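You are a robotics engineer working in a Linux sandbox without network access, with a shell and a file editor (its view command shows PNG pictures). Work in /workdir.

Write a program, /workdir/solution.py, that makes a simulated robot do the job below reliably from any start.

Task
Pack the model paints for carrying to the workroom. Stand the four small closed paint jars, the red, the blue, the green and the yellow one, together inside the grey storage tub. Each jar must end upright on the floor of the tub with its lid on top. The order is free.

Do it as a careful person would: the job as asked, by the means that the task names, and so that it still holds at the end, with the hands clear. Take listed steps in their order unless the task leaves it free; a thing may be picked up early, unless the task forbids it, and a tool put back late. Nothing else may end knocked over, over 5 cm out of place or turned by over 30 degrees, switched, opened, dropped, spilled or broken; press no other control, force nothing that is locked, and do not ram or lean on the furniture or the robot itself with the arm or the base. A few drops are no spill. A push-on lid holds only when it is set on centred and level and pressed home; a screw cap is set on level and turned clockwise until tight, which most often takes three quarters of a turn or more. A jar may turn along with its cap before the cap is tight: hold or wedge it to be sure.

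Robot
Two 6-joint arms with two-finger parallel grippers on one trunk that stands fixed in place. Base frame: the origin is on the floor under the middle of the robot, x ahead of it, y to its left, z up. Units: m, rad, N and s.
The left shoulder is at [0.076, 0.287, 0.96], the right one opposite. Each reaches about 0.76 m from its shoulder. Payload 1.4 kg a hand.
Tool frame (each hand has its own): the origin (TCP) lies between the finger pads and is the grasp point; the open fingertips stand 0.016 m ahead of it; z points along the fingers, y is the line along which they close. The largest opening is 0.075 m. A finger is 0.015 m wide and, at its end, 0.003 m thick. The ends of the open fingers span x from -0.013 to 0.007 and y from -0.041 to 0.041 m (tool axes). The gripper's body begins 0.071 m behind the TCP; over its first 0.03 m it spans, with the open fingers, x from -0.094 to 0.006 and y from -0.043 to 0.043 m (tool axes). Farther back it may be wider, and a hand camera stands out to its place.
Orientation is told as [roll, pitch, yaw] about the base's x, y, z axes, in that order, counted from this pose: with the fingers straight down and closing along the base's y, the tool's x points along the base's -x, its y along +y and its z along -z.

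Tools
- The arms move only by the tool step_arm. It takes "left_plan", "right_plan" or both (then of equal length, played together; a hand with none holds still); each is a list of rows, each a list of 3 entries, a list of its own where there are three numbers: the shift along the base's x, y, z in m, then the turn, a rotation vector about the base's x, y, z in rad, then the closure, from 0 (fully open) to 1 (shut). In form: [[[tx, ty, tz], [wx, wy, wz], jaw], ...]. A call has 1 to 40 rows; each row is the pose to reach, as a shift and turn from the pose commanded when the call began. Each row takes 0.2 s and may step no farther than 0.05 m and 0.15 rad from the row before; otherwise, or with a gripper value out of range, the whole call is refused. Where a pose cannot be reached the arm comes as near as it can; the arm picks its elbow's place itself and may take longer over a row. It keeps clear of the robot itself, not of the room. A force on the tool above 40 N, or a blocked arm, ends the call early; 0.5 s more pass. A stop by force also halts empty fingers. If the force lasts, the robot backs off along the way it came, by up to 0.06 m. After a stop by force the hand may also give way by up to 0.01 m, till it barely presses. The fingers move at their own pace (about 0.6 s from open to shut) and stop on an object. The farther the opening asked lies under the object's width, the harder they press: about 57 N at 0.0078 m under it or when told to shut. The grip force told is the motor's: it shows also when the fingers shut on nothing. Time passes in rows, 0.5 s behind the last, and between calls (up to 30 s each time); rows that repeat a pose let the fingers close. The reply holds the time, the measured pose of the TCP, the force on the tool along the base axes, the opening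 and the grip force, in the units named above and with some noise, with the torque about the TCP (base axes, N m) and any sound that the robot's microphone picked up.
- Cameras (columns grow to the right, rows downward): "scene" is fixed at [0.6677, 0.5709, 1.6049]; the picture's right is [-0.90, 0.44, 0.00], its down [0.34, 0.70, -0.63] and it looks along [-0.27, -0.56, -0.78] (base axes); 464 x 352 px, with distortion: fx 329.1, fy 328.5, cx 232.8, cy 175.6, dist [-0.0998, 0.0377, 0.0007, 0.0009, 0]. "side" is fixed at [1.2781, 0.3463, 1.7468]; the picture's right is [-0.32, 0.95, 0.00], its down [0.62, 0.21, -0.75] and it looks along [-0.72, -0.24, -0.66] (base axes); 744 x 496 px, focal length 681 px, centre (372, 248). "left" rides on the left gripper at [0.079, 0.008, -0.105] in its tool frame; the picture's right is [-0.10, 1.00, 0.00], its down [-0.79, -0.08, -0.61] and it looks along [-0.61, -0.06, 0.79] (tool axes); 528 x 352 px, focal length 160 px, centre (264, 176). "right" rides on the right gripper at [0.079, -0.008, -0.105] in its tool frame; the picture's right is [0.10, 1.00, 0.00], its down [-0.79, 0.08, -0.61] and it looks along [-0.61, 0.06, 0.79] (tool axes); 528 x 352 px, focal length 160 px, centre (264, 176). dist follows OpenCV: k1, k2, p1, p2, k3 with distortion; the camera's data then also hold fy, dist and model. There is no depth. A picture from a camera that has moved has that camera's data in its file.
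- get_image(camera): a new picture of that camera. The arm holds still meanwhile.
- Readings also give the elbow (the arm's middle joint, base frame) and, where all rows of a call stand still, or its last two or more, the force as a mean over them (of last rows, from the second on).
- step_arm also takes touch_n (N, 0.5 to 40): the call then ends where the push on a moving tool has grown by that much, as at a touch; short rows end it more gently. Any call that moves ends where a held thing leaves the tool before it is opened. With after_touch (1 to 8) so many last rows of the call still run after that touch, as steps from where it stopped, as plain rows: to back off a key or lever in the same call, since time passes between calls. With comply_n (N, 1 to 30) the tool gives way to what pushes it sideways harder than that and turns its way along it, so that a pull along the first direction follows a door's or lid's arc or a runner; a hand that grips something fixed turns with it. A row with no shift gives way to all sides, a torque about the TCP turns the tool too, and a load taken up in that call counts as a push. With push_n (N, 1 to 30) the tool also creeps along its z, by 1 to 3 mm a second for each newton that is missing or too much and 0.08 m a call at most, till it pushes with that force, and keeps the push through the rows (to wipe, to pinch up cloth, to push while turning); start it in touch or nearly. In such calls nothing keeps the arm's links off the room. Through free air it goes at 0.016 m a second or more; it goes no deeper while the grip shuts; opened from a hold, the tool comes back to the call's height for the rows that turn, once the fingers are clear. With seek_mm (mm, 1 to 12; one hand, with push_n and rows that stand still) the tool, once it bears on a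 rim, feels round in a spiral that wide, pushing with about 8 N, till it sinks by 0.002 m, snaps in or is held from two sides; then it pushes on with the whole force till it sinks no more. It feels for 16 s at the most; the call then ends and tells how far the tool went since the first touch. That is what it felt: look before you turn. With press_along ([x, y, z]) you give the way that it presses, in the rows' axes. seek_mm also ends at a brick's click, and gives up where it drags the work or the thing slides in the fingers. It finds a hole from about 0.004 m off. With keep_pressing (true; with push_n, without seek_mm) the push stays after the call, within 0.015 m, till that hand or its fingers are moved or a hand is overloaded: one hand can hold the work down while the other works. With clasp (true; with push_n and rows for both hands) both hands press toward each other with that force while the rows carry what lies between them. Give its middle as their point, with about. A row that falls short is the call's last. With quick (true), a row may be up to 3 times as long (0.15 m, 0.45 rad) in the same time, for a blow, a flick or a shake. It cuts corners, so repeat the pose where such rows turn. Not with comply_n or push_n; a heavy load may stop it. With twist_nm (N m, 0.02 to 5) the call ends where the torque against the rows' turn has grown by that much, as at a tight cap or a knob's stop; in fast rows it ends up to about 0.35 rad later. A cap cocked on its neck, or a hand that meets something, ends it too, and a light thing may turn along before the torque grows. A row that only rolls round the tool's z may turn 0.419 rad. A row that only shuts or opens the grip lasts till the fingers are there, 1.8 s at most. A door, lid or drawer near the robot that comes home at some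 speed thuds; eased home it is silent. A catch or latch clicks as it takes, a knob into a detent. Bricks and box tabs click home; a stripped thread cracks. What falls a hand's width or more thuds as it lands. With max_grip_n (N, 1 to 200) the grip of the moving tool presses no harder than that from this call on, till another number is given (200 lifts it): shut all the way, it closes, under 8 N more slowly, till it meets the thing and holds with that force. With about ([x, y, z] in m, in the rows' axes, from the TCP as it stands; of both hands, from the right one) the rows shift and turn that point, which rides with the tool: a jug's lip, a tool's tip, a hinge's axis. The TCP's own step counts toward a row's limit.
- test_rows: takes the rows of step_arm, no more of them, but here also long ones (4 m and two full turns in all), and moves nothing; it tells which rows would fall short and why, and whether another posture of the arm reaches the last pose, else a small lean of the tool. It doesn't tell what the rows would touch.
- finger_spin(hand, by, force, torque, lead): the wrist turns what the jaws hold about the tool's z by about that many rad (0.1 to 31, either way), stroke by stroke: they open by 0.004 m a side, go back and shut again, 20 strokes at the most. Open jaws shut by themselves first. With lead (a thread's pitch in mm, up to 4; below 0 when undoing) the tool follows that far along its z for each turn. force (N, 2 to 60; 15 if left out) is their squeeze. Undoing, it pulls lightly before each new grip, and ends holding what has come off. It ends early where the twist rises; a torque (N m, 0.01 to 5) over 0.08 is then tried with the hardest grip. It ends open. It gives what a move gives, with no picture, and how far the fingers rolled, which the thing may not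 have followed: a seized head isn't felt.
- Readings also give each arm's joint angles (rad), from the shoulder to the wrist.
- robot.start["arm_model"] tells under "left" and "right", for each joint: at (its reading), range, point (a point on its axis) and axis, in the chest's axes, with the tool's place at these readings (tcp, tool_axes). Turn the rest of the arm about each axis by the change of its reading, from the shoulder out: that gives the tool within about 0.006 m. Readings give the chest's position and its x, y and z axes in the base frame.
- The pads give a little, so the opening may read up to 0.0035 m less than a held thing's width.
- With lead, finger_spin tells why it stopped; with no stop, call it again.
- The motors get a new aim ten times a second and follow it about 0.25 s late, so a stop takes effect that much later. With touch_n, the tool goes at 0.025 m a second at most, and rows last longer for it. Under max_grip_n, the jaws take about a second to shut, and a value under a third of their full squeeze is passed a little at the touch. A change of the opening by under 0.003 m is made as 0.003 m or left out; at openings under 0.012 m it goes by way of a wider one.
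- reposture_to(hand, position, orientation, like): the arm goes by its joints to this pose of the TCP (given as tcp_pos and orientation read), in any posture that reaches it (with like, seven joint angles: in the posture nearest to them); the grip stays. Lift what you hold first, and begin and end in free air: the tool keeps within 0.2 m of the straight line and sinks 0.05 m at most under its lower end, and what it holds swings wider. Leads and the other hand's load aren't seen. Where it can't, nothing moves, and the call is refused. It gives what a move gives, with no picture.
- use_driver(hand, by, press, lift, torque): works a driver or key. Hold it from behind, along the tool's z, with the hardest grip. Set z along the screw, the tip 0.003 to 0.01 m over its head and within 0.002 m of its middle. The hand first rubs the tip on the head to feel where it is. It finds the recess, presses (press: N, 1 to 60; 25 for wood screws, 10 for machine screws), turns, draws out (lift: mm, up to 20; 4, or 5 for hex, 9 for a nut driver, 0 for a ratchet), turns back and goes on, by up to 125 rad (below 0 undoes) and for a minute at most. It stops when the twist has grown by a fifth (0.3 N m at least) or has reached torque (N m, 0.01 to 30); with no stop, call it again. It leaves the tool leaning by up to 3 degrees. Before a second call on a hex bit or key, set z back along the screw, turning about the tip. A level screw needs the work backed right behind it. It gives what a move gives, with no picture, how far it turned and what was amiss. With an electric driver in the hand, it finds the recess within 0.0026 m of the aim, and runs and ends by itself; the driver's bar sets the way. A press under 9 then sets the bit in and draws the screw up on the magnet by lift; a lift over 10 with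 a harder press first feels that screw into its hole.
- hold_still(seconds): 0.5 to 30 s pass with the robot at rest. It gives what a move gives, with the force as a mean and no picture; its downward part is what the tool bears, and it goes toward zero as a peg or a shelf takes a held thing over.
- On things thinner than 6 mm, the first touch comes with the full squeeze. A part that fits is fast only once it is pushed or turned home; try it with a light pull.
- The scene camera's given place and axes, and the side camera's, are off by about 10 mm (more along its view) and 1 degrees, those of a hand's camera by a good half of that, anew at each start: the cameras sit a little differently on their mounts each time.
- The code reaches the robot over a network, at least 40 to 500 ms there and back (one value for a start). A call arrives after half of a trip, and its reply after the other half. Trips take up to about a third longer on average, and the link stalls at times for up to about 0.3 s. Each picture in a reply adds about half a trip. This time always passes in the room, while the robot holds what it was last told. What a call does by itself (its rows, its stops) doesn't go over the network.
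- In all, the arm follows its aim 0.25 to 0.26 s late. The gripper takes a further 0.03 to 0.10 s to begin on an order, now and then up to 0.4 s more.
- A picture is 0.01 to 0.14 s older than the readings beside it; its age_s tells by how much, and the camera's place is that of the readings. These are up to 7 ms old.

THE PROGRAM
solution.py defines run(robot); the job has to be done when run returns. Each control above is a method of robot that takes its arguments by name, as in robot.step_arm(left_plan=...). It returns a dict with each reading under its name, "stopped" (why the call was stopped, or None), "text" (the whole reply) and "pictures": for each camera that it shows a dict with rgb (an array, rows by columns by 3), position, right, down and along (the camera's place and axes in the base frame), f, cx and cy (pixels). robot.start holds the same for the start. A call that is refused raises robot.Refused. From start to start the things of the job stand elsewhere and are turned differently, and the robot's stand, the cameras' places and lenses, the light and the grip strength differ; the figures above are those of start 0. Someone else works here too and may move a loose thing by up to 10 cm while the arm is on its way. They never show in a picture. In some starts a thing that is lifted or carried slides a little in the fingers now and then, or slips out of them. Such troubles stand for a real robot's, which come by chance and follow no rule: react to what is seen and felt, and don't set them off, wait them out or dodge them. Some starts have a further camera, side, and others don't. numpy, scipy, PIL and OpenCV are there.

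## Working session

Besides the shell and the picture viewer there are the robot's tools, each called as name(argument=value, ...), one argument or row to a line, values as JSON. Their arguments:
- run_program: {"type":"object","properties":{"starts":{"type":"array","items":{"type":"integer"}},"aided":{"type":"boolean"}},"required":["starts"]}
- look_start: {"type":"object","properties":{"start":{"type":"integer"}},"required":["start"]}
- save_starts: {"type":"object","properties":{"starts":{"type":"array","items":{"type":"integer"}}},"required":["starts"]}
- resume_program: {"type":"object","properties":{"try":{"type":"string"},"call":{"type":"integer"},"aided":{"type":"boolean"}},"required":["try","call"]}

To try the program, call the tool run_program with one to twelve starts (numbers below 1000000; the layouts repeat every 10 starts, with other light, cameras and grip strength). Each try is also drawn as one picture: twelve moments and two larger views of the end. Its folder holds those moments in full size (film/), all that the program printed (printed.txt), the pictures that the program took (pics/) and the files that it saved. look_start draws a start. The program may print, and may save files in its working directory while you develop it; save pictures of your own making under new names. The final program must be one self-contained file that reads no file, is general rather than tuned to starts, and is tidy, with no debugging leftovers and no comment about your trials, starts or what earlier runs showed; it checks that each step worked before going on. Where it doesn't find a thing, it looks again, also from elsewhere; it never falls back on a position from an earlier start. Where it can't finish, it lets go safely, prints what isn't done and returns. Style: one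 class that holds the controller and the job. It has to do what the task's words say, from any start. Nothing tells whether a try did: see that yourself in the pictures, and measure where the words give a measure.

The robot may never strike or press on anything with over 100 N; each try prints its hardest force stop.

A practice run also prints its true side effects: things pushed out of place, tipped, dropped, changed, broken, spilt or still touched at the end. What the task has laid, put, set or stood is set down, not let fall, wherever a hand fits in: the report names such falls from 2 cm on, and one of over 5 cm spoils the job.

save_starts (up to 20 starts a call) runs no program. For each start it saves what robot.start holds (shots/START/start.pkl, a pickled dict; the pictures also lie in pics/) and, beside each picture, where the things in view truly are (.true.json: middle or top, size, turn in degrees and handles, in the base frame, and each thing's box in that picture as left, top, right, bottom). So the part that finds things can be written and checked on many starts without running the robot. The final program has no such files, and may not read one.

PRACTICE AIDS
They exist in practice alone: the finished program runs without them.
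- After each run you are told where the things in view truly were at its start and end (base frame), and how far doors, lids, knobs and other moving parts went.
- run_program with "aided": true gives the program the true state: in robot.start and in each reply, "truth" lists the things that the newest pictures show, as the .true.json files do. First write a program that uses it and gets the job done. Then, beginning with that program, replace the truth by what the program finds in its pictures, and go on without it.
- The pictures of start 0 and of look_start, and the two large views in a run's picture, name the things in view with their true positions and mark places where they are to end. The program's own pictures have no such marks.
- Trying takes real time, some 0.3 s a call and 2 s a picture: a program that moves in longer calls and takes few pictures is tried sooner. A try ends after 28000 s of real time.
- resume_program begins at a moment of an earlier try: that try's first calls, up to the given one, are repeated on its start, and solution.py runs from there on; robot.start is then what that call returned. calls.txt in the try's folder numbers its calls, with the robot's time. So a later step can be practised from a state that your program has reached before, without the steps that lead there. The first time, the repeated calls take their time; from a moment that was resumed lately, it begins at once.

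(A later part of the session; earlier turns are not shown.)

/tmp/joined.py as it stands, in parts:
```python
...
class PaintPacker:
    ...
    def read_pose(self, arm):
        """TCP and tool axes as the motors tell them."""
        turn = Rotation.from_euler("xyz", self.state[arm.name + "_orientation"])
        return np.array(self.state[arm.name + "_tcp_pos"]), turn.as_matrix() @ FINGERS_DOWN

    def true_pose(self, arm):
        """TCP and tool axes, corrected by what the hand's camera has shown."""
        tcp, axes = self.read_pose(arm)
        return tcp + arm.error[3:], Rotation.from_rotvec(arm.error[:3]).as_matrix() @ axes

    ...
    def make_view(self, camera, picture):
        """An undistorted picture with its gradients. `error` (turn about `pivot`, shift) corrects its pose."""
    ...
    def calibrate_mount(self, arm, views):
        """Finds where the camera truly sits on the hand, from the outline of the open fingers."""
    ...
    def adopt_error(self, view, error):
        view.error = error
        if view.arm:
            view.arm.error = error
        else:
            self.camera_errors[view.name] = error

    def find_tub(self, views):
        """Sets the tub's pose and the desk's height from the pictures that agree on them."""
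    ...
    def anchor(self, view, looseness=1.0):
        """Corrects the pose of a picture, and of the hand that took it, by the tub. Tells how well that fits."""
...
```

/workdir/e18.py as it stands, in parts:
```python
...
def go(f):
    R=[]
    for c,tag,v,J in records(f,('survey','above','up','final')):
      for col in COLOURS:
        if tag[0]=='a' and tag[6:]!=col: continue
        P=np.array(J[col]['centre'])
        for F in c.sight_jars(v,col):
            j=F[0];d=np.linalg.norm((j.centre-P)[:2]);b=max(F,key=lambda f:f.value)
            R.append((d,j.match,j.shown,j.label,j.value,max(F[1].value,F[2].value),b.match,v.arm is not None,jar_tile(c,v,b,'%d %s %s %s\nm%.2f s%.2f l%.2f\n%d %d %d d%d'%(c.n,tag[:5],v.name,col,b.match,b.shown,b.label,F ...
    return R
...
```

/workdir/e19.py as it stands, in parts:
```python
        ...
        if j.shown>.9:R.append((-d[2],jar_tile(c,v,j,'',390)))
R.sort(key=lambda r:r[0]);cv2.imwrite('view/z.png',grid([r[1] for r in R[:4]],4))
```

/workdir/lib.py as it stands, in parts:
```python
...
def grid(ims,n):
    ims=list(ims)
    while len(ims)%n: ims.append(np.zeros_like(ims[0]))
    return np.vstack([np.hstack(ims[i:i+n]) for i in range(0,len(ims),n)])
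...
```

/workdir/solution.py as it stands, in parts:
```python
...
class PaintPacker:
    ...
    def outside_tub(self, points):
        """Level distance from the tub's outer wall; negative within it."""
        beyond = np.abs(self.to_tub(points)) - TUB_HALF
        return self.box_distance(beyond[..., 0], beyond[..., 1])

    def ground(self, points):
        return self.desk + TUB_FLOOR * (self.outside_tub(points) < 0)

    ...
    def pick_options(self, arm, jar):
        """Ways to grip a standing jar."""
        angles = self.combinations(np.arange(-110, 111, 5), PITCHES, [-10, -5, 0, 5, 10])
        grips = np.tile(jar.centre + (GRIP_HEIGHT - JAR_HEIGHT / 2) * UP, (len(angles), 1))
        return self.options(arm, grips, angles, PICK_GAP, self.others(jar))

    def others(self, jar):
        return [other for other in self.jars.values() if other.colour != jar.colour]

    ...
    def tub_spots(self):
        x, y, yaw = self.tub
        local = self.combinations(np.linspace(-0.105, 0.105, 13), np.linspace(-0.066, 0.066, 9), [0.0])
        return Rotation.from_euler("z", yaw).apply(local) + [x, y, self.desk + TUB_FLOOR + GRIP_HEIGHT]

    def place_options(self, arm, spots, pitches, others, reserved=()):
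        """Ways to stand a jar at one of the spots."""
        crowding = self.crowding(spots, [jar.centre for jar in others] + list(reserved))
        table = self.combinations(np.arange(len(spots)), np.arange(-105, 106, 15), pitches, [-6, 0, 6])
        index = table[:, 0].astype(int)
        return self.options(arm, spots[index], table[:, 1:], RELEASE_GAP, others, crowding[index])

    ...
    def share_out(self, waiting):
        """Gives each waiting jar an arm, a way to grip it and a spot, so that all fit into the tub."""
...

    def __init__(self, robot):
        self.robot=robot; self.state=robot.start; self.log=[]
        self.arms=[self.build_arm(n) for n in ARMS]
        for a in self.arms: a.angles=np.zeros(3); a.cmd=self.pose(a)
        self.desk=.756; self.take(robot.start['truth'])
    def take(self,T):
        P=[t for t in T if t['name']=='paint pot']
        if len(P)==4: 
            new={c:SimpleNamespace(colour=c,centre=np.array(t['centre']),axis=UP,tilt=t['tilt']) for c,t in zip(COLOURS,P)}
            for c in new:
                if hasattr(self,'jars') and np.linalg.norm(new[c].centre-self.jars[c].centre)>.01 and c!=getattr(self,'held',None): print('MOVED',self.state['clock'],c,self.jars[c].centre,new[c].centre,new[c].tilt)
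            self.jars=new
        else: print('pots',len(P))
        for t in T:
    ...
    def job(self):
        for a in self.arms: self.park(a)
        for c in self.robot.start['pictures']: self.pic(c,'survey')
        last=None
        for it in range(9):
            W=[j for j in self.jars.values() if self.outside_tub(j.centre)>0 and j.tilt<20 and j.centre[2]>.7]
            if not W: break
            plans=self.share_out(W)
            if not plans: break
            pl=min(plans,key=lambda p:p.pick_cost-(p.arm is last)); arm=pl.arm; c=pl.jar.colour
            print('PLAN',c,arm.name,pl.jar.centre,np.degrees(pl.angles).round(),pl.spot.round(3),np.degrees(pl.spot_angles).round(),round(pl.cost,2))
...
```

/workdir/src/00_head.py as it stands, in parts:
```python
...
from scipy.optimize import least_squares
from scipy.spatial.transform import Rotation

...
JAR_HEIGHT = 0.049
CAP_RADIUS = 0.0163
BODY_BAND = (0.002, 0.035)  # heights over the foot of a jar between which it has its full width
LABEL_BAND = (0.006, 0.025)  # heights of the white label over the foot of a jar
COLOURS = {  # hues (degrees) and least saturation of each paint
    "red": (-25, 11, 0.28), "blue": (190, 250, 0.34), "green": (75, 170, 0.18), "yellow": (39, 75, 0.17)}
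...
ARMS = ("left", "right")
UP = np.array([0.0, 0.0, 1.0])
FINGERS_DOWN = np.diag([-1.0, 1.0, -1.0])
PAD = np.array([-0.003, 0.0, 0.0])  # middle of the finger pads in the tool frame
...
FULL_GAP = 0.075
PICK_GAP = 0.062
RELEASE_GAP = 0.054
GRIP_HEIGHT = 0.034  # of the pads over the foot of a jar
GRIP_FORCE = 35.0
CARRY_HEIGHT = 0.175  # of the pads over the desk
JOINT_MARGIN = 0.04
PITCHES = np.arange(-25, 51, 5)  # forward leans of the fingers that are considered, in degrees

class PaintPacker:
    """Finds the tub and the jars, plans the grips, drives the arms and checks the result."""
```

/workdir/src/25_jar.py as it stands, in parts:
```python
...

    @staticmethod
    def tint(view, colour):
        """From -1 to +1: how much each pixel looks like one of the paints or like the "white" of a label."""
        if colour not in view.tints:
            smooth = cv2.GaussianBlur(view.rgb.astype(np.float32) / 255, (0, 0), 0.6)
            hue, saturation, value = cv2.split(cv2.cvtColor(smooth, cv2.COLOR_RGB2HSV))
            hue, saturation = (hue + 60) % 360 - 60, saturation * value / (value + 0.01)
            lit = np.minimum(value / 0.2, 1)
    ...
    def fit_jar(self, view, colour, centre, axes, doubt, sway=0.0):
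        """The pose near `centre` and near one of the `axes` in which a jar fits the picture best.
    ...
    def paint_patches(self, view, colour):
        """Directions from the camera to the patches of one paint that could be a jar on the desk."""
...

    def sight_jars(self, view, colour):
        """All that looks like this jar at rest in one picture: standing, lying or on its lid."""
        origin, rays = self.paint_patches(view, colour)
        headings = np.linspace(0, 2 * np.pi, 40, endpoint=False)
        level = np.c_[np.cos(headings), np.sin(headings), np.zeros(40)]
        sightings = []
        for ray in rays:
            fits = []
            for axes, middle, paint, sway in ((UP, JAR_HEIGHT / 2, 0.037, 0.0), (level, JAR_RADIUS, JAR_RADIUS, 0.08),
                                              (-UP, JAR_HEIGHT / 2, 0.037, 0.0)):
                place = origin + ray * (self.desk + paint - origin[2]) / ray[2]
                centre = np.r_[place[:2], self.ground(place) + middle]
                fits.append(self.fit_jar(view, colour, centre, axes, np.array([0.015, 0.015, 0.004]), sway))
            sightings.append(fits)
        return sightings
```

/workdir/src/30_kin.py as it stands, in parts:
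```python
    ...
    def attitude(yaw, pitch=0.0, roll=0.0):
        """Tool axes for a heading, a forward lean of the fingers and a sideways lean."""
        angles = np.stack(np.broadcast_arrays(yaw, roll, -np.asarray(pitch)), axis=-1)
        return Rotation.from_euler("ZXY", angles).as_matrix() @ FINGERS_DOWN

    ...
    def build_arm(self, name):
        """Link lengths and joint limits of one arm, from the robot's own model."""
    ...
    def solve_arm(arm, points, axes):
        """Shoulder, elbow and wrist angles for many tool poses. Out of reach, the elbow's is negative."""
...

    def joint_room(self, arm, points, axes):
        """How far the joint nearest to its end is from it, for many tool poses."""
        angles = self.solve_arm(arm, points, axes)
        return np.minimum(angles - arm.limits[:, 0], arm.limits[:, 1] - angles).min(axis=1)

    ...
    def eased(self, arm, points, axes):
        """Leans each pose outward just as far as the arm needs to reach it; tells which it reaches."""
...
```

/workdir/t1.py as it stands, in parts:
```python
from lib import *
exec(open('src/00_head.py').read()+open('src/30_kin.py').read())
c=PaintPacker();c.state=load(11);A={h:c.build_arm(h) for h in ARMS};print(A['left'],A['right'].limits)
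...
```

```bash
cd /workdir && export OMP_NUM_THREADS=1 OPENBLAS_NUM_THREADS=1; python - <<'E'
s=open('src/00_head.py').read()
s=s.replace('CAP_RADIUS = 0.0163','CAP_RADIUS = 0.0165').replace('(0.002, 0.035)','(0.004, 0.031)').replace('(0.006, 0.025)','(0.008, 0.023)')
s=s.replace('import Rotation','import Rotation, Slerp')
s=s.replace('''JOINT_MARGIN =''','''HOLDING_GAP = (0.026, 0.039)  # opening that is read with a jar between the fingers
LOOKOUTS = (  # places of the left pads and (yaw, pitch) from which the desk is seen; mirrored for the right hand
    (0.35, 0.34, 1.04, 0.0, 0.35), (0.44, 0.40, 1.0, -0.3, 0.55), (0.36, 0.22, 1.02, 0.2, 0.5))
JOINT_MARGIN =''')
s=s.replace('''

class PaintPacker''','''MOST_ROUNDS = 24


class PaintPacker''')
s+='''
    def __init__(self, robot):
        self.robot = robot
        self.state = robot.start
        self.cameras = list(robot.start["pictures"])
        self.arms = [self.build_arm(name) for name in ARMS]
        self.random = np.random.default_rng(0)
        self.camera_errors = {}
        self.desk = None  # height of its top
        self.tub = None  # x, y and yaw
        self.jars = {}  # by colour: centre and axis (toward the lid)
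        self.load = None  # the jar that is held, and how
'''
open('src/00_head.py','w').write(s)
s=open('src/30_kin.py').read()
s=s.replace('''    def joint_room(self, arm, points, axes):''','''    @staticmethod
    def as_read(arm, points, axes):
        """What the motors must tell for the tool to be truly at these poses."""
        return points - arm.error[3:], Rotation.from_rotvec(-arm.error[:3]).as_matrix() @ axes

    def joint_room(self, arm, points, axes):''').replace('''        angles = self.solve_arm(arm, points, axes)
''','''        angles = self.solve_arm(arm, *self.as_read(arm, points, axes))
''').replace('''    @staticmethod
    def wrap''','''    @staticmethod
    def angles_of(axes):
        yaw, roll, pitch = Rotation.from_matrix(axes @ FINGERS_DOWN).as_euler("ZXY")
        return np.array([yaw, -pitch, roll])

    @staticmethod
    def wrap''')
open('src/30_kin.py','w').write(s)
s=open('src/25_jar.py').read()
s=s.replace('KW *','0.5 *').replace('KE *','4 *').replace('KP *','2 *')
a=s.index('    def sight_jars')
s=s[:a]+'''    def sight_jars(self, view, colour):
        """All that looks like this jar in one picture."""
        origin, rays = self.paint_patches(view, colour)
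        places = origin + rays * (self.desk + 0.037 - origin[2]) / rays[:, 2:]
        places[:, 2] = self.ground(places) + JAR_HEIGHT / 2
        fits = [self.fit_jar(view, colour, place, UP, np.array([0.015, 0.015, 0.002])) for place in places]
        for fit in fits:
            fit.merit = (fit.match - 0.4 + 0.15 * fit.label) * fit.shown
            fit.sharpness = view.focal[0] / np.linalg.norm(fit.centre - origin) ** 2
        return [fit for fit in fits if fit.merit > 0.05]

    def locate(self, colour, views):
        """Updates where a jar is from these pictures. Tells whether they show it."""
        sightings = [fit for view in views for fit in self.sight_jars(view, colour)]

        def alike(lead):
            return [fit for fit in sightings if np.linalg.norm(fit.centre - lead.centre) < 0.025]

        def belief(lead):
            moved = np.linalg.norm(lead.centre - self.jars[colour].centre) if colour in self.jars else np.inf
            return np.linalg.norm([fit.merit for fit in alike(lead)]) + np.interp(moved, [0.02, 0.04], [0.15, 0])

        best = max(sightings, key=belief, default=None)
        if best is None or belief(best) < 0.27:
            return False
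        jar = max(alike(best), key=lambda fit: fit.merit ** 2 * fit.sharpness)
        self.note_jar(colour, jar.centre)
        return True

    def note_jar(self, colour, place):
        centre = np.r_[place[:2], self.ground(place) + JAR_HEIGHT / 2]
        self.jars[colour] = SimpleNamespace(colour=colour, centre=centre, axis=UP)
'''
open('src/25_jar.py','w').write(s)
E
cat > src/50_move.py <<'E'

    # ------------------------------------------------------------------ moving

    def pads(self, arm):
        """The true place of the middle of the finger pads, and the tool's true axes."""
        tcp, axes = self.true_pose(arm)
        return tcp + axes @ PAD, axes

    def holding(self, arm):
        return HOLDING_GAP[0] < self.state[arm.name + "_finger_gap"] < HOLDING_GAP[1]

    def send(self, arm, rows):
        """Plays rows of shift and turn, with the fingers going to `arm.gap`. False if the robot stopped them."""
        closure = float(np.clip(1 - arm.gap / FULL_GAP, 0, 1))
        plan = [[row[:3], row[3:], closure] for row in np.asarray(rows, float).tolist()]
        self.state = self.robot.step_arm(**{arm.name + "_plan": plan}, max_grip_n=GRIP_FORCE)
        return not self.state["stopped"]

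    def set_gap(self, arm, gap):
        arm.gap = gap
        return self.send(arm, np.zeros((2, 6)))

    def follow(self, arm, points, axes, step):
        """Takes the TCP from where it is through true poses, in rows of at most `step`."""
        tcp, tool = self.read_pose(arm)
        points, axes = self.as_read(arm, points, axes)
        points, turns = np.vstack([tcp, points]), Rotation.from_matrix(np.vstack([tool[None], axes]))
        effort = np.maximum(np.linalg.norm(np.diff(points, axis=0), axis=1) / step,
                            (turns[1:] * turns[:-1].inv()).magnitude() / 0.12)
        effort = np.r_[0, np.cumsum(effort + 1e-6)]
        marks = np.linspace(0, effort[-1], int(np.ceil(effort[-1])) + 1)
        points = np.column_stack([np.interp(marks, effort, column) for column in points.T])
        turns = Slerp(effort, turns)(marks)
        for first in range(0, len(marks) - 1, 24):
            part = slice(first + 1, first + 25)
            if not self.send(arm, np.c_[points[part] - points[first], (turns[part] * turns[first].inv()).as_rotvec()]):
                return False
        return True

    def move(self, arm, point, angles, step=0.03, within=0.008):
        """Takes the pads straight to a point and (yaw, pitch, roll). False if something was in the way.

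        The soft joints come to rest short of their aim, so what is left is commanded again.
        """
        start, tool = self.pads(arm)
        shares = np.linspace(0, 1, 41)[1:, None]
        points = start + shares * (point - start)
        axes = self.attitude(*(angles + (1 - shares) * (self.angles_of(tool) - angles)).T)
        axes = self.eased(arm, points - axes @ PAD, axes)[0]
        points = points - axes @ PAD
        pushed = 0.0
        for _ in range(5):
            if not self.follow(arm, points, axes, step):
                return False
            points, axes = points[-1:], axes[-1:]
            miss = np.linalg.norm(self.pads(arm)[0] - point)
            pushed += miss
            if miss < within or pushed > 0.05:
                break
        return miss < within + 0.005

    def rise(self, arm, angles=None, height=CARRY_HEIGHT):
        """Goes straight up until the hand and its load are clear of the tub."""
        point, tool = self.pads(arm)
        if point[2] > self.desk + height - 0.008:
            return True
        return self.move(arm, np.r_[point[:2], self.desk + height], self.angles_of(tool) if angles is None else angles,
                         step=0.018)

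    def park(self, arm, lookout=LOOKOUTS[0]):
        """Takes an empty hand out of the way, to where its camera overlooks the desk."""
        x, y, z, yaw, pitch = lookout
        point, angles = np.array([x, y * arm.side, z]), np.array([yaw * arm.side, pitch, 0.0])
        if np.linalg.norm(self.pads(arm)[0] - point) < 0.04:
            return
        if self.desk is not None and self.pads(arm)[0][2] < self.desk + CARRY_HEIGHT + 0.04:
            self.rise(arm)
            self.move(arm, np.r_[point[:2], self.desk + CARRY_HEIGHT + 0.02], angles, within=0.03)
        arm.gap = FULL_GAP
        self.move(arm, point, angles, within=0.025)
E
cat > src/60_job.py <<'E'

    # ------------------------------------------------------------------ the job

    def calibrate(self):
        """Parks both hands and finds where their cameras sit."""
        first = [self.make_view(arm.name, self.state["pictures"][arm.name]) for arm in self.arms]
        for arm, view in zip(self.arms, first):
            self.park(arm)
            self.calibrate_mount(arm, [view, self.look(arm.name)])

    def look_around(self, colours=COLOURS):
        """Looks for the tub and for jars with all cameras, from further places while any is missing."""
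        missing, seen = list(colours), []
        for lookout in LOOKOUTS:
            for arm in self.arms:
                self.park(arm, lookout)
            views = [self.look(camera) for camera in self.cameras]
            in_place = self.tub is not None and np.median([self.anchor(view) for view in views]) > 0.5
            if in_place or self.find_tub(views):
                seen = views + [view for view in seen if view.arm]
                missing = [colour for colour in missing if not self.locate(colour, seen)]
                if not missing:
                    break
        for colour in missing:
            self.jars.pop(colour, None)

    def packed(self, jar):
        return self.outside_tub(jar.centre) < 0 and jar.axis[2] > 0.9

    def track(self, arm, colour):
        """Looks at a jar from close by and corrects its place and the hand's height. False if it has gone."""
        jar, view = self.jars[colour], self.look(arm.name)
        fit = self.fit_jar(view, colour, jar.centre, jar.axis, 0.008)
        if fit.shown > 0.85 and fit.match > 0.75:
            self.adopt_error(view, view.error + np.r_[np.zeros(5), np.clip(jar.centre[2] - fit.centre[2], -0.004, 0.004)])
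        fit = self.fit_jar(view, colour, jar.centre, jar.axis, np.array([0.008, 0.008, 0.0003]))
        if fit.shown < 0.3:
            return True
        if fit.match < 0.55:
            return False
        self.note_jar(colour, fit.centre)
        return True

    def approach(self, plan):
        """Brings the open hand over a jar and looks at it. False if the plan no longer fits."""
        arm, colour = plan.arm, plan.jar.colour
        for other in self.arms:
            if other is not arm:
                self.park(other)
        self.rise(arm)
        arm.gap = PICK_GAP
        self.move(arm, np.r_[plan.jar.centre[:2], self.desk + CARRY_HEIGHT], plan.angles)
        view = self.look(arm.name)
        self.anchor(view, 0.7)
        if not self.locate(colour, [view]):
            self.look_around()
            return False
        return np.linalg.norm(self.jars[colour].centre - plan.jar.centre) < 0.015

    def pick(self, plan):
        """Comes down on a jar in stages, looking at each, and grips it."""
        arm, colour = plan.arm, plan.jar.colour
        picks = self.pick_options(arm, self.jars[colour])
        if not len(picks.cost):
            return False
        angles = picks.angles[np.argmin(picks.cost + (picks.angles - plan.angles) ** 2 @ [10, 60, 0])]
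        lift = (GRIP_HEIGHT - JAR_HEIGHT / 2) * UP
        for height, within in ((0.06, 0.005), (0.037, 0.002), (0.0, 0.002)):
            aim = self.jars[colour].centre
            if not self.move(arm, aim + lift + height * UP, angles, 0.012, within) or not self.track(arm, colour):
                return False
            shift = np.linalg.norm(self.jars[colour].centre - aim)
            if shift > 0.012:
                return False
        if shift > 0.002 and not self.move(arm, self.jars[colour].centre + lift, angles, 0.012, 0.002):
            return False
        self.set_gap(arm, 0.0)
        if not self.holding(arm):
            self.set_gap(arm, PICK_GAP)
            return False
        point, tool = self.pads(arm)
        jar = self.jars[colour]
        self.load = SimpleNamespace(arm=arm, jar=jar, point=point, angles=angles,
                                    offset=(jar.centre - point) @ tool * [1, 0, 1], axis=jar.axis @ tool * [1, 0, 1])
        return True

    def check_load(self, view):
        """Sees how the jar sits in the fingers. False if it has left them."""
        load = self.load
        if not self.holding(load.arm):
            return False
        point, tool = self.pads(load.arm)
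        fit = self.fit_jar(view, load.jar.colour, point + tool @ load.offset, tool @ load.axis, 0.012, 0.05)
        if fit.shown > 0.7 and fit.match > 0.65:
            load.offset, load.axis = (fit.centre - point) @ tool * [1, 0, 1], fit.axis @ tool * [1, 0, 1]
        return True

    def carry(self, plan, reserved):
        """Lifts the held jar, takes it over the tub and stands it on the floor."""
        load, arm = self.load, plan.arm
        if not self.rise(arm, load.angles) or not self.check_load(self.look(arm.name)):
            return False
        spot, angles = plan.spot, plan.spot_angles
        for _ in range(3):
            reach = JAR_HEIGHT / 2 - load.offset @ load.axis
            top = self.desk + CARRY_HEIGHT + max(reach - GRIP_HEIGHT, 0)
            if not self.rise(arm, height=top - self.desk) or not self.move(arm, np.r_[spot[:2], top], angles, 0.025):
                return False
            view = self.look(arm.name)
            if self.anchor(view, 0.7) < 0.55 and not self.find_tub([self.look(camera) for camera in self.cameras]):
                return False
            if not self.check_load(view):
                return False
            lean = np.degrees(np.arctan2(-load.axis[0], -load.axis[2]))
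            ways = self.place_options(arm, self.tub_spots(), lean + np.arange(-15, 16, 3), self.others(load.jar), reserved)
            if not len(ways.cost):
                return False
            change = np.linalg.norm(ways.grips - spot, axis=1) + 0.1 * np.abs(ways.angles - angles).sum(axis=1)
            best = np.argmin(ways.cost + 35 * (ways.angles[:, 1] - np.radians(lean)) ** 2 + 5 * change)
            spot, angles = ways.grips[best], ways.angles[best]
            if change[best] < 0.07:
                break
        reach = JAR_HEIGHT / 2 - load.offset @ load.axis
        return (self.move(arm, np.r_[spot[:2], top], angles, 0.025)
                and self.set_down(spot + (reach - GRIP_HEIGHT) * UP, angles))

    def set_down(self, spot, angles):
        """Lowers the held jar until the ground stops it, and opens the fingers there."""
        load, arm = self.load, self.load.arm
        if not self.move(arm, spot + 0.05 * UP, angles, 0.018, 0.004):
            return False
        start = self.pads(arm)[0][2]
        if not self.move(arm, spot + 0.012 * UP, angles, 0.012, 0.05):
            return False
        aim = spot[2] + 0.012
        while self.pads(arm)[0][2] - aim < 0.007:
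            aim -= 0.004
            if aim < spot[2] - 0.04 or not self.send(arm, np.outer([0.5, 1], [0, 0, -0.004, 0, 0, 0])):
                return False
        point, tool = self.pads(arm)
        if point[2] > spot[2] + 0.03 or not self.holding(arm):
            return False
        self.send(arm, [[0, 0, point[2] - aim - 0.002, 0, 0, 0]])
        self.set_gap(arm, RELEASE_GAP)
        self.note_jar(load.jar.colour, point + tool @ load.offset)
        self.load = None
        self.rise(arm, angles)
        return True

    def put_back(self):
        """Frees the hand: a jar that it still holds goes back to where it was taken from."""
        load, arm = self.load, self.load.arm
        if self.holding(arm):
            self.rise(arm)
            self.move(arm, np.r_[load.point[:2], self.pads(arm)[0][2]], load.angles, 0.025)
            self.set_down(load.point, load.angles)
        if not self.holding(arm):
            self.load = None
            self.rise(arm)
            self.set_gap(arm, PICK_GAP)

    def pack(self):
        self.calibrate()
        self.look_around()
        checked, last = True, None
        for _ in range(MOST_ROUNDS):
            waiting = [jar for jar in self.jars.values() if not self.packed(jar)]
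            plans = self.share_out(waiting) if waiting else []
            if not plans:
                if checked:
                    break
                self.look_around()
                checked = True
                continue
            plan = min(plans, key=lambda plan: plan.pick_cost - (plan.arm is last))
            checked, last = False, plan.arm
            if not self.approach(plan):
                continue
            if self.pick(plan) and not self.carry(plan, [other.spot for other in plans if other is not plan]):
                self.put_back()
            if self.load:
                break
            self.rise(plan.arm)
            view = self.look(plan.arm.name)
            self.anchor(view, 0.7)
            if not self.locate(plan.jar.colour, [view]):
                self.look_around()

    def run(self):
        try:
            self.pack()
        except self.robot.Refused as refusal:
            print("The robot refused a move:", refusal)
        if self.load:
            self.put_back()
        if not self.load:
            for arm in self.arms:
                self.park(arm)
        undone = [colour for colour in COLOURS if colour not in self.jars or not self.packed(self.jars[colour])]
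        if undone:
            print("Not done: these jars are not seen upright in the tub:", ", ".join(undone))
        else:
            print("Done: all four jars stand upright in the tub.")


def run(robot):
    PaintPacker(robot).run()
E
cat > trace.py <<'E'


# ---- development tracing (not part of the final file)
def run(robot):
    import pickle,time,functools,traceback
    np.set_printoptions(precision=3,suppress=True,linewidth=200)
    out=[];log=[];depth=[0]
    def fmt(x):
        if isinstance(x,SimpleNamespace):
            if hasattr(x,'match'): return '%s%s ax%s m%.2f s%.2f l%.2f'%(x.colour,x.centre,x.axis.round(2),x.match,x.shown,x.label)
            if hasattr(x,'spot'): return '<%s %s %s %s->%s %s c%.1f>'%(x.jar.colour,x.arm.name,x.jar.centre,np.degrees(x.angles).round(),x.spot,np.degrees(x.spot_angles).round(),x.cost)
            return getattr(x,'name',None) or getattr(x,'colour','?')
        if isinstance(x,(list,tuple)): return '['+' '.join(map(fmt,x))+']'
        if isinstance(x,(float,np.floating)): return '%.3f'%x
        if isinstance(x,dict): return 'all'
        if isinstance(x,np.ndarray) and x.size>6: return '..'
        return str(x)
    c=PaintPacker(robot);stack=[]
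    def say(s): out.append('%6.1f %s%s'%(c.state['clock'],' '*len(stack),s))
    c.say=say
    def wrap(n,pre,extra=None):
        if not hasattr(c,n): return
        f=getattr(c,n)
        def g(*a,**k):
            if n=='fit_jar' and stack[-1:] not in(['track'],['check_load']): return f(*a,**k)
            if pre: say(n+' '+' '.join(map(fmt,a)))
            stack.append(n);n0=calls[0]
            try: r=f(*a,**k)
            finally: stack.pop()
            say(('/'+n if pre else n+' '+(' '.join(map(fmt,a)) if n!='fit_jar' else ''))+' => '+fmt(r)+(' '+extra(a,calls[0]-n0) if extra else ''))
            if r is False or r is np.False_: ev.append('%s@%d'%(n,c.state['clock']))
            return r
        setattr(c,n,g)
    calls=[0];ev=[]
    er=lambda e:'%s %s'%(np.degrees(e[:3]).round(1),(e[3:]*1000).round())
    for n in('look_around','approach','pick','carry','set_down','put_back','inspect'): wrap(n,True)
    for n in('fit_jar','share_out','calibrate_mount','set_gap','posture'): wrap(n,False)
    wrap('find_tub',False,lambda a,k:'%s %s'%(c.tub,c.desk))
    wrap('track',False,lambda a,k:er(a[0].error))
    wrap('anchor',False,lambda a,k:er(a[0].error))
    wrap('locate',False,lambda a,k:'%s %s'%(c.jars[a[0]].centre,c.jars[a[0]].axis) if a[0] in c.jars else '')
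    wrap('check_load',False,lambda a,k:'%s %s'%((c.load.offset*1000).round(),c.load.axis))
    wrap('move',False,lambda a,k:'n%d miss %s F%s gap %s'%(k,((c.pads(a[0])[0]-a[1])*1000).round(1),c.state[a[0].name+'_contact_force'],c.state[a[0].name+'_finger_gap']))
    send=c.send
    def send2(arm,rows,*a,**k):
        r=send(arm,rows,*a,**k);calls[0]+=1;s=c.state
        ex=[l[:150] for l in s['text'].split('\n') if not l.startswith(('left_','right_','chest','clock','left joints','right joints'))]
        if s['stopped'] or ex: say('!! %s %s'%(s['stopped'],ex));ev.append('!!%s@%d'%(str(s['stopped'] or ex)[:30],s['clock']))
        if stack[-1:]==['set_down']: say('z %.4f F%s'%(c.pads(arm)[0][2],s[arm.name+'_contact_force']))
        return r
    c.send=send2
    def look(camera):
        o=robot.get_image(camera=camera);v=c.make_view(camera,o['pictures'][camera])
        log.append(dict(tag='/'.join(stack),cam=camera,pic=o['pictures'][camera],truth=o.get('truth'),state={k:x for k,x in c.state.items() if k not in('pictures','truth')},view=v,tub=c.tub,desk=c.desk,jars={k:(j.centre,j.axis) for k,j in c.jars.items()}))
        say('pic %d %s'%(len(log)-1,camera)+(' '+' '.join('%s/%d'%(t['centre'],t['tilt']) for t in o['truth'] if t['name']=='paint pot') if o.get('truth') else ''))
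        return v
    c.look=look
    try: (EXPERIMENT(c) if 'EXPERIMENT' in globals() else c.run())
    except Exception: out.append(traceback.format_exc());print(out[-1][-400:])
    for l in log: l['error']=l.pop('view').error
    pickle.dump(dict(log=log,mount=[a.mount for a in c.arms],start={k:x for k,x in robot.start.items()},tub=c.tub,desk=c.desk),open('log2.pkl','wb'))
    open('out.txt','w').write('\n'.join(out));print('t=%d'%c.state['clock'],' '.join(ev)[:300])
E
cat src/*.py trace.py > solution.py && python -c "import solution"
```

```text
(no output)
```

run_program(
  starts=[0,3],
)

```text
start 0: the program ran to its end; ended at 248 s after 155 calls; force stops 0; side effects: none; picture: runs/005_start0/film.png
truly, at the start (base frame, m): paint pot middle [0.403, -0.238, 0.78], turned -171.0 degrees; tub top [0.497, 0.007, 0.76], turned -11.0 degrees; paint pot middle [0.527, -0.233, 0.78], turned 68.0 degrees; paint pot middle [0.455, 0.176, 0.78], turned -91.0 degrees; paint pot middle [0.465, 0.38, 0.78], turned 46.0 degrees; storage tub middle [0.497, 0.007, 0.811], turned -11.0 degrees
truly, at the end (base frame, m): paint pot middle [0.545, -0.019, 0.784], turned 179.0 degrees; tub top [0.497, 0.007, 0.76], turned -11.0 degrees; paint pot middle [0.473, -0.052, 0.784], turned -173.0 degrees; paint pot middle [0.393, 0.01, 0.784], turned -169.0 degrees; paint pot middle [0.497, 0.072, 0.784], turned -12.0 degrees; storage tub middle [0.497, 0.007, 0.811], turned -11.0 degrees
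truly, parts that move: calculator zero key slides from 0 (shut) to 2 (open) mm: -0 at the start, -0 to -0 on the way, -0 at the end; calculator point key slides from 0 (shut) to 2 (open) mm: -0 at the start, -0 to -0 on the way, -0 at the end; calculator one key slides from 0 (shut) to 2 (open) mm: -0 at the start, -0 to -0 on the way, -0 at the end; calculator equals key slides from 0 (shut) to 2 (open) mm: -0 at the start, -0 to -0 on the way, -0 at the end; calculator two key slides from 0 (shut) to 2 (open) mm: -0 at the start, -0 to -0 on the way, -0 at the end; calculator four key slides from 0 (shut) to 2 (open) mm: -0 at the start, -0 to -0 on the way, -0 at the end; calculator three key slides from 0 (shut) to 2 (open) mm: -0 at the start, -0 to -0 on the way, -0 at the end; calculator plus key slides from 0 (shut) to 2 (open) mm: -0 at the start, -0 to -0 on the way, -0 at the end
Done: all four jars stand upright in the tub.
t=245 track@26 pick@26

start 3: the program ran to its end; ended at 227 s after 149 calls; force stops 0; side effects: paint tipped; picture: runs/005_start3/film.png
truly, at the start (base frame, m): paint pot middle [0.483, -0.383, 0.78], turned -32.0 degrees; tub top [0.514, -0.084, 0.76], turned -95.0 degrees; paint pot middle [0.461, -0.283, 0.78], turned -178.0 degrees; paint pot middle [0.558, 0.17, 0.78], turned 75.0 degrees; paint pot middle [0.369, 0.315, 0.78], turned -86.0 degrees; storage tub middle [0.514, -0.084, 0.811], turned -95.0 degrees
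truly, at the end (base frame, m): paint pot middle [0.48, -0.146, 0.784], turned 29.0 degrees; tub top [0.514, -0.084, 0.76], turned -96.0 degrees; paint pot middle [0.469, -0.042, 0.784], turned 166.0 degrees; paint pot middle [0.567, -0.074, 0.784], turned 47.0 degrees; paint pot middle [0.538, 0.02, 0.778], turned 92.0 degrees; storage tub middle [0.514, -0.084, 0.811], turned -96.0 degrees; usb stick middle [0.69, -0.31, 0.76], turned 160.0 degrees
truly, parts that move: calculator equals key slides from 0 (shut) to 2 (open) mm: -0 at the start, -0 to -0 on the way, -0 at the end; calculator plus key slides from 0 (shut) to 2 (open) mm: -0 at the start, -0 to -0 on the way, -0 at the end; calculator point key slides from 0 (shut) to 2 (open) mm: -0 at the start, -0 to -0 on the way, -0 at the end; calculator zero key slides from 0 (shut) to 2 (open) mm: -0 at the start, -0 to -0 on the way, -0 at the end; calculator three key slides from 0 (shut) to 2 (open) mm: -0 at the start, -0 to -0 on the way, -0 at the end; calculator minus key slides from 0 (shut) to 2 (open) mm: -0 at the start, -0 to -0 on the way, -0 at the end; calculator two key slides from 0 (shut) to 2 (open) mm: -0 at the start, -0 to -0 on the way, -0 at the end; calculator one key slides from 0 (shut) to 2 (open) mm: -0 at the start, -0 to -0 on the way, -0 at the end
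Done: all four jars stand upright in the tub.
t=224 locate@52 track@120 pick@120
```

```bash
cd /workdir && sed -n 1,95p runs/005_start3/out.txt | cut -c1-210
```

```text
   2.6 move left [0.35 0.34 1.04] [0.   0.35 0.  ] => True n1 miss [-3.  -0.6 -0.5] F[-1.2, -0.4, -2.2] gap 0.075
   2.6 pic 0 left
   2.6 calibrate_mount left [left left] => 0.526
   5.4 move right [ 0.35 -0.34  1.04] [-0.    0.35  0.  ] => True n1 miss [ 0.3  0.7 -1.2] F[4.7, -1.3, 4.1] gap 0.075
   5.4 pic 1 right
   5.4 calibrate_mount right [right right] => 0.486
   5.4 look_around 
   5.4  pic 2 scene
   5.4  pic 3 right
   5.4  pic 4 left
   5.4  pic 5 side
   5.4   anchor scene 0.700 => 0.500 [-0.8 -0.   0.6] [-6. -4. 12.]
   5.4   anchor right 0.700 => 0.847 [-2.4 -1.2  3.1] [-4. -2. -2.]
   5.4   anchor left 0.700 => 0.751 [-3.3 -0.4  2.8] [6. 4. 0.]
   5.4   anchor side 0.700 => 0.785 [-0.3  0.3  0.3] [-1.  2. -6.]
   5.4  find_tub [scene right left side] => True [ 0.511 -0.084  1.478] 0.750984108167902
   5.4  locate red [scene right left side] => True [ 0.48  -0.385  0.775] [0. 0. 1.]
   5.4  locate blue [scene right left side] => True [ 0.458 -0.285  0.775] [0. 0. 1.]
   5.4  locate green [scene right left side] => True [0.559 0.17  0.775] [0. 0. 1.]
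   5.4  locate yellow [scene right left side] => True [0.372 0.32  0.775] [0. 0. 1.]
   5.4 /look_around => None
   5.4 share_out [red blue green yellow] => [<red right [ 0.48  -0.385  0.775] [-26.  -5.   0.]->[ 0.464 -0.062  0.789] [-14.  -5.   0.] c0.7> <blue right [ 0.458 -0.285  0.775] [-73.  -5.   0.]->[ 0.472 -0.151
   5.4 approach <yellow left [0.372 0.32  0.775] [4. 0. 0.]->[0.488 0.023 0.789] [-93.   0.   6.] c2.1>
  21.6  move left [0.372 0.32  0.926] [0.064 0.    0.   ] => True n1 miss [1.  0.4 2.2] F[-1.9, 0.5, 0.0] gap 0.063
  21.6  pic 6 left
  21.6  anchor left 0.700 => 0.731 [-2.3 -0.8  3.7] [ 5.  6. -3.]
  21.6  locate yellow [left] => True [0.372 0.321 0.775] [0. 0. 1.]
  21.6 /approach => True
  21.6 pick <yellow left [0.372 0.32  0.775] [4. 0. 0.]->[0.488 0.023 0.789] [-93.   0.   6.] c2.1>
  24.9  move left [0.372 0.321 0.845] [0.066 0.    0.   ] 0.012 0.005 => True n1 miss [3.8 0.6 2.8] F[-0.5, 0.4, 3.1] gap 0.063
  24.9   pic 7 left
  24.9   fit_jar  => yellow[0.371 0.321 0.782] ax[0. 0. 1.] m0.88 s1.00 l0.52
  24.9   fit_jar  => yellow[0.372 0.321 0.776] ax[0. 0. 1.] m0.86 s1.00 l0.53
  24.9  track left yellow => True [-2.3 -0.8  3.7] [ 5.  6. -7.]
  26.7  move left [0.372 0.321 0.822] [0.066 0.    0.   ] 0.012 0.002 => True n1 miss [ 1.1  0.  -0.3] F[1.3, 0.1, 1.1] gap 0.063
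  26.7   pic 8 left
  26.7   fit_jar  => yellow[0.371 0.32  0.777] ax[0. 0. 1.] m0.88 s1.00 l0.56
  26.7   fit_jar  => yellow[0.371 0.32  0.775] ax[0. 0. 1.] m0.87 s1.00 l0.57
  26.7  track left yellow => True [-2.3 -0.8  3.7] [ 5.  6. -9.]
  28.6  move left [0.371 0.32  0.785] [0.066 0.    0.   ] 0.012 0.002 => True n1 miss [-0.2  0.4 -0.5] F[-0.2, 0.0, 1.5] gap 0.063
  28.6   pic 9 left
  28.6   fit_jar  => yellow[0.371 0.321 0.774] ax[0. 0. 1.] m0.87 s1.00 l0.63
  28.6   fit_jar  => yellow[0.371 0.321 0.775] ax[0. 0. 1.] m0.88 s1.00 l0.63
  28.6  track left yellow => True [-2.3 -0.8  3.7] [ 5.  6. -7.]
  31.7  set_gap left 0.000 => True
  31.7 /pick => True
  31.7 carry <yellow left [0.372 0.32  0.775] [4. 0. 0.]->[0.488 0.023 0.789] [-93.   0.   6.] c2.1> [[ 0.464 -0.062  0.789] [ 0.472 -0.151  0.789] [ 0.542 -0.105  0.789]]
  34.1  move left [0.369 0.32  0.926] [0.066 0.    0.   ] => True n1 miss [-1.9  0.  -7.6] F[-5.8, 0.5, -2.4] gap 0.0339
  34.1  pic 10 left
  34.1   fit_jar  => yellow[0.37  0.32  0.909] ax[-0.02  0.    1.  ] m0.88 s0.99 l0.68
  34.1  check_load left => True [-3.  0.  9.] [ 0.037  0.    -0.999]
  38.5  move left [0.488 0.023 0.926] [-1.621  0.     0.105] 0.025 => True n1 miss [0.7 1.7 5.6] F[-8.3, 7.6, -3.3] gap 0.0339
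  38.5  pic 11 left
  38.5  anchor left 0.700 => 0.909 [-2.1  1.8  4.6] [-5.  4. -7.]
  38.5   fit_jar  => yellow[0.48  0.016 0.918] ax[-0.18  0.13  0.98] m0.89 s0.97 l-0.04
  38.5  check_load left => True [-6. -0. 14.] [ 0.041 -0.    -0.999]
  40.7  move left [0.488 0.023 0.926] [-1.621 -0.041  0.105] 0.025 => True n1 miss [ 0.4 -0.9 -0.4] F[-3.7, 4.1, -1.5] gap 0.0339
  40.7  set_down [0.488 0.023 0.794] [-1.621 -0.041  0.105]
  45.6   move left [0.488 0.023 0.844] [-1.621 -0.041  0.105] 0.018 0.004 => True n4 miss [-0.7 -0.3  0.1] F[-4.7, 4.3, -2.5] gap 0.0339
  47.2   move left [0.488 0.023 0.806] [-1.621 -0.041  0.105] 0.012 0.050 => True n1 miss [ 2.7 -1.7 13. ] F[-7.3, 6.4, -0.1] gap 0.0339
  48.2   z 0.8271 F[-0.1, 0.5, -0.8]
  49.6   set_gap left 0.054 => True
  52.6   move left [0.491 0.021 0.926] [-1.621 -0.041  0.105] => True n2 miss [-0.4  0.6 -0.9] F[0.5, 0.2, -2.0] gap 0.054
  52.6  /set_down => True
  52.6 /carry => True
  52.6 pic 12 left
  52.6 anchor left 0.700 => 0.910 [-2.3  1.7  4.6] [-5.  3. -9.]
  52.6 locate yellow [left] => False [0.492 0.016 0.779] [0. 0. 1.]
  52.6 look_around 
  57.1  move left [0.35  0.34  0.946] [0.   0.35 0.  ] => True n1 miss [-0.1 -0.1  8.3] F[0.7, -1.1, 1.1] gap 0.054
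  58.5  move left [0.35 0.34 1.04] [0.   0.35 0.  ] => True n1 miss [-1.1 -0.6 -0.6] F[-5.1, -0.3, -5.5] gap 0.075
  58.5  pic 13 scene
  58.5  pic 14 right
  58.5  pic 15 left
  58.5  pic 16 side
  58.5  anchor scene => 0.491 [-0.9  0.1  0.5] [-6. -4. 11.]
  58.5  anchor right => 0.836 [-2.4 -1.3  3.1] [-5. -2. -2.]
  58.5  anchor left => 0.791 [-3.3 -1.2  4.2] [-4. -3. -4.]
  58.5  anchor side => 0.782 [-0.3  0.3  0.3] [ 0.  2. -7.]
  58.5  locate red [scene right left side] => True [ 0.48  -0.385  0.775] [0. 0. 1.]
  58.5  locate blue [scene right left side] => True [ 0.458 -0.285  0.775] [0. 0. 1.]
  58.5  locate green [scene right left side] => True [0.556 0.17  0.775] [0. 0. 1.]
  58.5  locate yellow [scene right left side] => True [0.539 0.017 0.779] [0. 0. 1.]
  58.5 /look_around => None
  58.5 share_out [red blue green] => [<red right [ 0.48  -0.385  0.775] [-26.  -5.   0.]->[ 0.472 -0.151  0.789] [35. -5.  0.] c0.4> <blue right [ 0.458 -0.285  0.775] [-73.  -5.   0.]->[ 0.465 -0.045  0.789] [
  58.5 approach <red right [ 0.48  -0.385  0.775] [-26.  -5.   0.]->[ 0.472 -0.151  0.789] [35. -5.  0.] c0.4>
  67.5  move right [ 0.48  -0.385  0.926] [-0.461 -0.087  0.   ] => True n1 miss [-1.6  1.4  3.6] F[-10.7, 3.3, -3.0] gap 0.063
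  67.5  pic 17 right
  67.5  anchor right 0.700 => 0.837 [-2.  -1.1  3.4] [-5.  0. -4.]
  67.5  locate red [right] => True [ 0.479 -0.384  0.775] [0. 0. 1.]
  67.5 /approach => True
  67.5 pick <red right [ 0.48  -0.385  0.775] [-26.  -5.   0.]->[ 0.472 -0.151  0.789] [35. -5.  0.] c0.4>
  70.9  move right [ 0.479 -0.384  0.845] [-0.459 -0.087  0.   ] 0.012 0.005 => True n1 miss [0.6 0.4 1.5] F[-11.5, 3.3, -1.3] gap 0.063
  70.9   pic 18 right
  70.9   fit_jar  => red[ 0.477 -0.383  0.78 ] ax[0. 0. 1.] m0.90 s1.00 l0.50
```

```bash
cd /workdir && cat > pics.py <<'E'
from dev import *
D=pickle.load(open(f'runs/{sys.argv[1]}/log2.pkl','rb'));ims=[]
for k in map(int,sys.argv[2:]):
    l=D['log'][k];im=cv2.resize(np.ascontiguousarray(l['pic']['rgb'][:,:,::-1]),(528,352));cv2.putText(im,'%d %s %s'%(k,l['tag'],l['cam']),(4,16),0,.6,(0,255,255),2);ims.append(im)
cv2.imwrite('view/z.png',grid(ims,min(3,len(ims))))
E
python pics.py 005_start3 11 12 15; grep -A12 'set_down \[' runs/005_start*/out.txt | grep -E ' z |0.012 0.050|0.018 0.004' | cut -d: -f2- | cut -c24-170
```

```text
-  67.8   move left [0.496 0.076 0.837] [-1.783 -0.1    0.   ] 0.018 0.004 => True n2 miss [ 0.7 -1.8 -0.2] F[-5.3, 3.1, 0.1] gap 0.034
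-  69.4   move left [0.496 0.076 0.799] [-1.783 -0.1    0.   ] 0.012 0.050 => True n1 miss [-1.3  0.6 -1.6] F[-4.9, 3.7, -0.2] gap 0.034
-  70.6   z 0.7947 F[0.2, -0.5, 0.1]
-  71.9   z 0.7927 F[0.7, -0.2, 0.2]
-  73.1   z 0.7887 F[4.1, -3.2, 1.6]
-  74.4   z 0.7874 F[-0.7, -0.7, 1.1]
-  75.6   z 0.7857 F[-1.5, -0.2, 3.0]
-  76.9   z 0.7857 F[0.0, -1.3, 4.5]
-  77.9   z 0.7865 F[3.3, -2.0, 0.7]
- 120.9   move left [0.394 0.013 0.833] [-0.186 -0.122  0.   ] 0.018 0.004 => True n2 miss [ 0.6 -1.  -1.9] F[3.7, -3.2, -0.6] gap 0.034
- 122.5   move left [0.394 0.013 0.795] [-0.186 -0.122  0.   ] 0.012 0.050 => True n1 miss [ 0.7 -1.1  3.5] F[2.8, -1.8, 1.2] gap 0.034
- 123.8   z 0.7932 F[-2.8, 2.5, 0.1]
- 125.0   z 0.7903 F[-0.2, 0.2, 1.5]
- 126.3   z 0.7872 F[-0.4, 0.0, 2.0]
- 127.5   z 0.7869 F[-2.3, 2.8, 3.1]
- 128.6   z 0.7875 F[-1.1, 1.2, 0.8]
- 176.1   move right [ 0.469 -0.053  0.836] [ 1.329 -0.126 -0.105] 0.018 0.004 => True n1 miss [0.9 0.5 3.4] F[2.3, 0.9, 0.3] gap 0.034
- 177.7   move right [ 0.469 -0.053  0.798] [ 1.329 -0.126 -0.105] 0.012 0.050 => True n1 miss [1.4 1.1 3.4] F[-1.3, -0.9, 0.3] gap 0.034
- 178.9   z 0.7947 F[1.7, 1.6, 0.2]
- 180.2   z 0.7936 F[-0.5, -0.9, 0.9]
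- 181.4   z 0.7882 F[-0.9, -0.4, 1.3]
- 182.7   z 0.7874 F[1.1, 0.4, 2.4]
- 183.9   z 0.7871 F[1.0, 1.2, 3.8]
- 184.9   z 0.7877 F[-4.0, -2.4, 1.0]
- 224.8   move right [ 0.548 -0.018  0.837] [0.    0.415 0.   ] 0.018 0.004 => True n3 miss [ 0.3 -0.  -3.1] F[-5.8, -3.5, -1.3] gap 0.034
- 226.4   move right [ 0.548 -0.018  0.799] [0.    0.415 0.   ] 0.012 0.050 => True n1 miss [-0.3  0.7  1. ] F[8.4, 5.3, 0.9] gap 0.034
- 227.7   z 0.7987 F[1.7, 1.6, 0.8]
- 228.9   z 0.7970 F[2.4, 2.0, 0.3]
- 230.2   z 0.7936 F[2.8, 1.7, 0.5]
- 231.5   z 0.7890 F[-7.6, -4.4, 0.4]
- 232.8   z 0.7889 F[-5.9, -2.8, 1.5]
- 233.8   z 0.7891 F[-6.5, -3.9, -0.3]
-  45.6   move left [0.488 0.023 0.844] [-1.621 -0.041  0.105] 0.018 0.004 => True n4 miss [-0.7 -0.3  0.1] F[-4.7, 4.3, -2.5] gap 0.0339
-  47.2   move left [0.488 0.023 0.806] [-1.621 -0.041  0.105] 0.012 0.050 => True n1 miss [ 2.7 -1.7 13. ] F[-7.3, 6.4, -0.1] gap 0.0339
-  48.2   z 0.8271 F[-0.1, 0.5, -0.8]
-  95.4   move right [ 0.472 -0.151  0.837] [ 0.609 -0.105  0.   ] 0.018 0.004 => True n1 miss [-0.7  0.2  1. ] F[-1.6, -0.8, -0.2] gap 0.0339
-  97.2   move right [ 0.472 -0.151  0.799] [ 0.609 -0.105  0.   ] 0.012 0.050 => True n1 miss [ 1.6  2.  -0.6] F[7.3, 2.5, -0.4] gap 0.0339
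-  98.4   z 0.7957 F[0.6, -0.6, 0.6]
-  99.6   z 0.7917 F[-6.3, -3.2, 0.2]
- 100.8   z 0.7883 F[-1.8, -0.1, 0.3]
- 102.0   z 0.7864 F[-2.9, -1.2, 0.3]
- 103.2   z 0.7861 F[3.6, 1.4, 3.4]
- 104.2   z 0.7867 F[5.5, 2.6, 1.4]
- 155.3   move right [ 0.465 -0.045  0.838] [-0.485 -0.096  0.   ] 0.018 0.004 => True n2 miss [-0.3 -0.3 -1. ] F[-8.4, -4.1, -0.6] gap 0.0339
- 156.9   move right [ 0.465 -0.045  0.8  ] [-0.485 -0.096  0.   ] 0.012 0.050 => True n1 miss [ 1.  -0.3  1.6] F[-9.5, -3.5, 1.3] gap 0.0339
- 158.2   z 0.7963 F[-6.1, -2.0, 0.6]
- 159.4   z 0.7933 F[1.7, 1.7, 0.7]
- 160.6   z 0.7889 F[-10.3, -4.2, 1.6]
- 161.8   z 0.7888 F[2.2, 0.9, 2.2]
- 162.9   z 0.7886 F[5.6, 3.2, 4.7]
- 163.9   z 0.7891 F[-6.2, -2.8, 1.5]
- 204.8   move left [ 0.562 -0.071  0.838] [-0.637  0.661  0.   ] 0.018 0.004 => True n2 miss [ 0.1 -0.3  0.1] F[-11.5, 8.3, -0.6] gap 0.0339
- 206.4   move left [ 0.562 -0.071  0.8  ] [-0.637  0.661  0.   ] 0.012 0.050 => True n1 miss [ 0.4 -1.1  5.2] F[0.3, -0.6, 1.9] gap 0.0339
- 207.6   z 0.8005 F[-0.6, -1.4, 1.1]
- 208.8   z 0.7976 F[-0.2, -0.6, 0.8]
- 210.0   z 0.7930 F[0.4, -0.9, 0.4]
- 211.2   z 0.7888 F[-2.9, 2.4, 1.8]
- 212.4   z 0.7886 F[-1.0, -0.2, 2.1]
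- 213.4   z 0.7888 F[-5.6, 3.7, 0.9]
```

View /workdir/view/z.png

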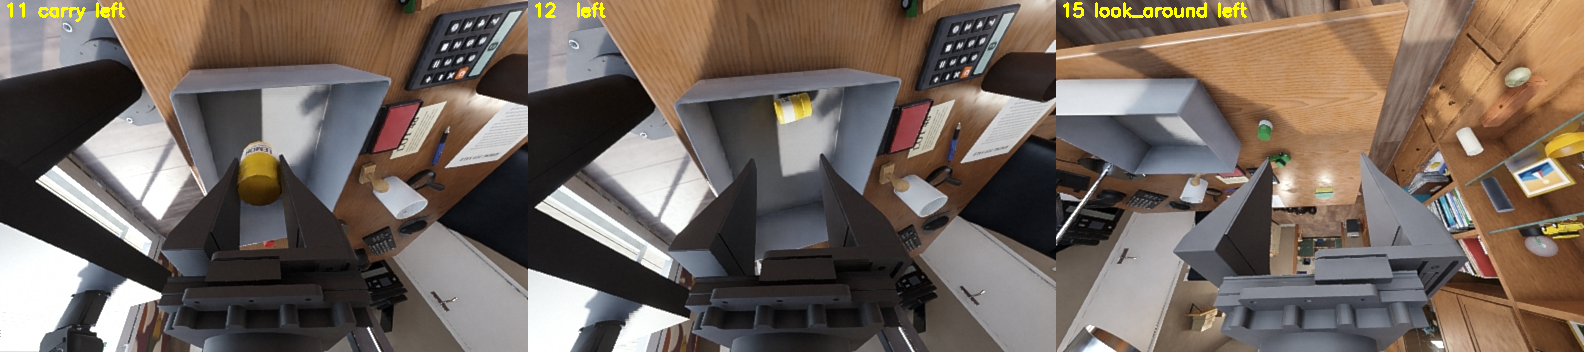

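```bash
cd /workdir && python - <<'E'
s=open('src/60_job.py').read()
a=s.index('        start = self.pads(arm)[0][2]\n');b=s.index('        self.set_gap(arm, RELEASE_GAP)')
s=s[:a]+'''        if not self.move(arm, spot + 0.008 * UP, angles, 0.012, 0.05):
            return False
        heights = [self.pads(arm)[0][2]]
        while len(heights) < 4 or heights[-4] - heights[-1] > 0.003:
            if heights[-1] < spot[2] - 0.03 or not self.send(arm, np.outer([0.5, 1], [0, 0, -0.004, 0, 0, 0])):
                return False
            heights.append(self.pads(arm)[0][2])
        point, tool = self.pads(arm)
        if point[2] > spot[2] + 0.018 or not self.holding(arm):
            return False
        self.send(arm, [[0, 0, 0.007, 0, 0, 0]])
'''+s[b:]
open('src/60_job.py','w').write(s)
E
cat src/*.py trace.py > solution.py
```

```text
(no output)
```

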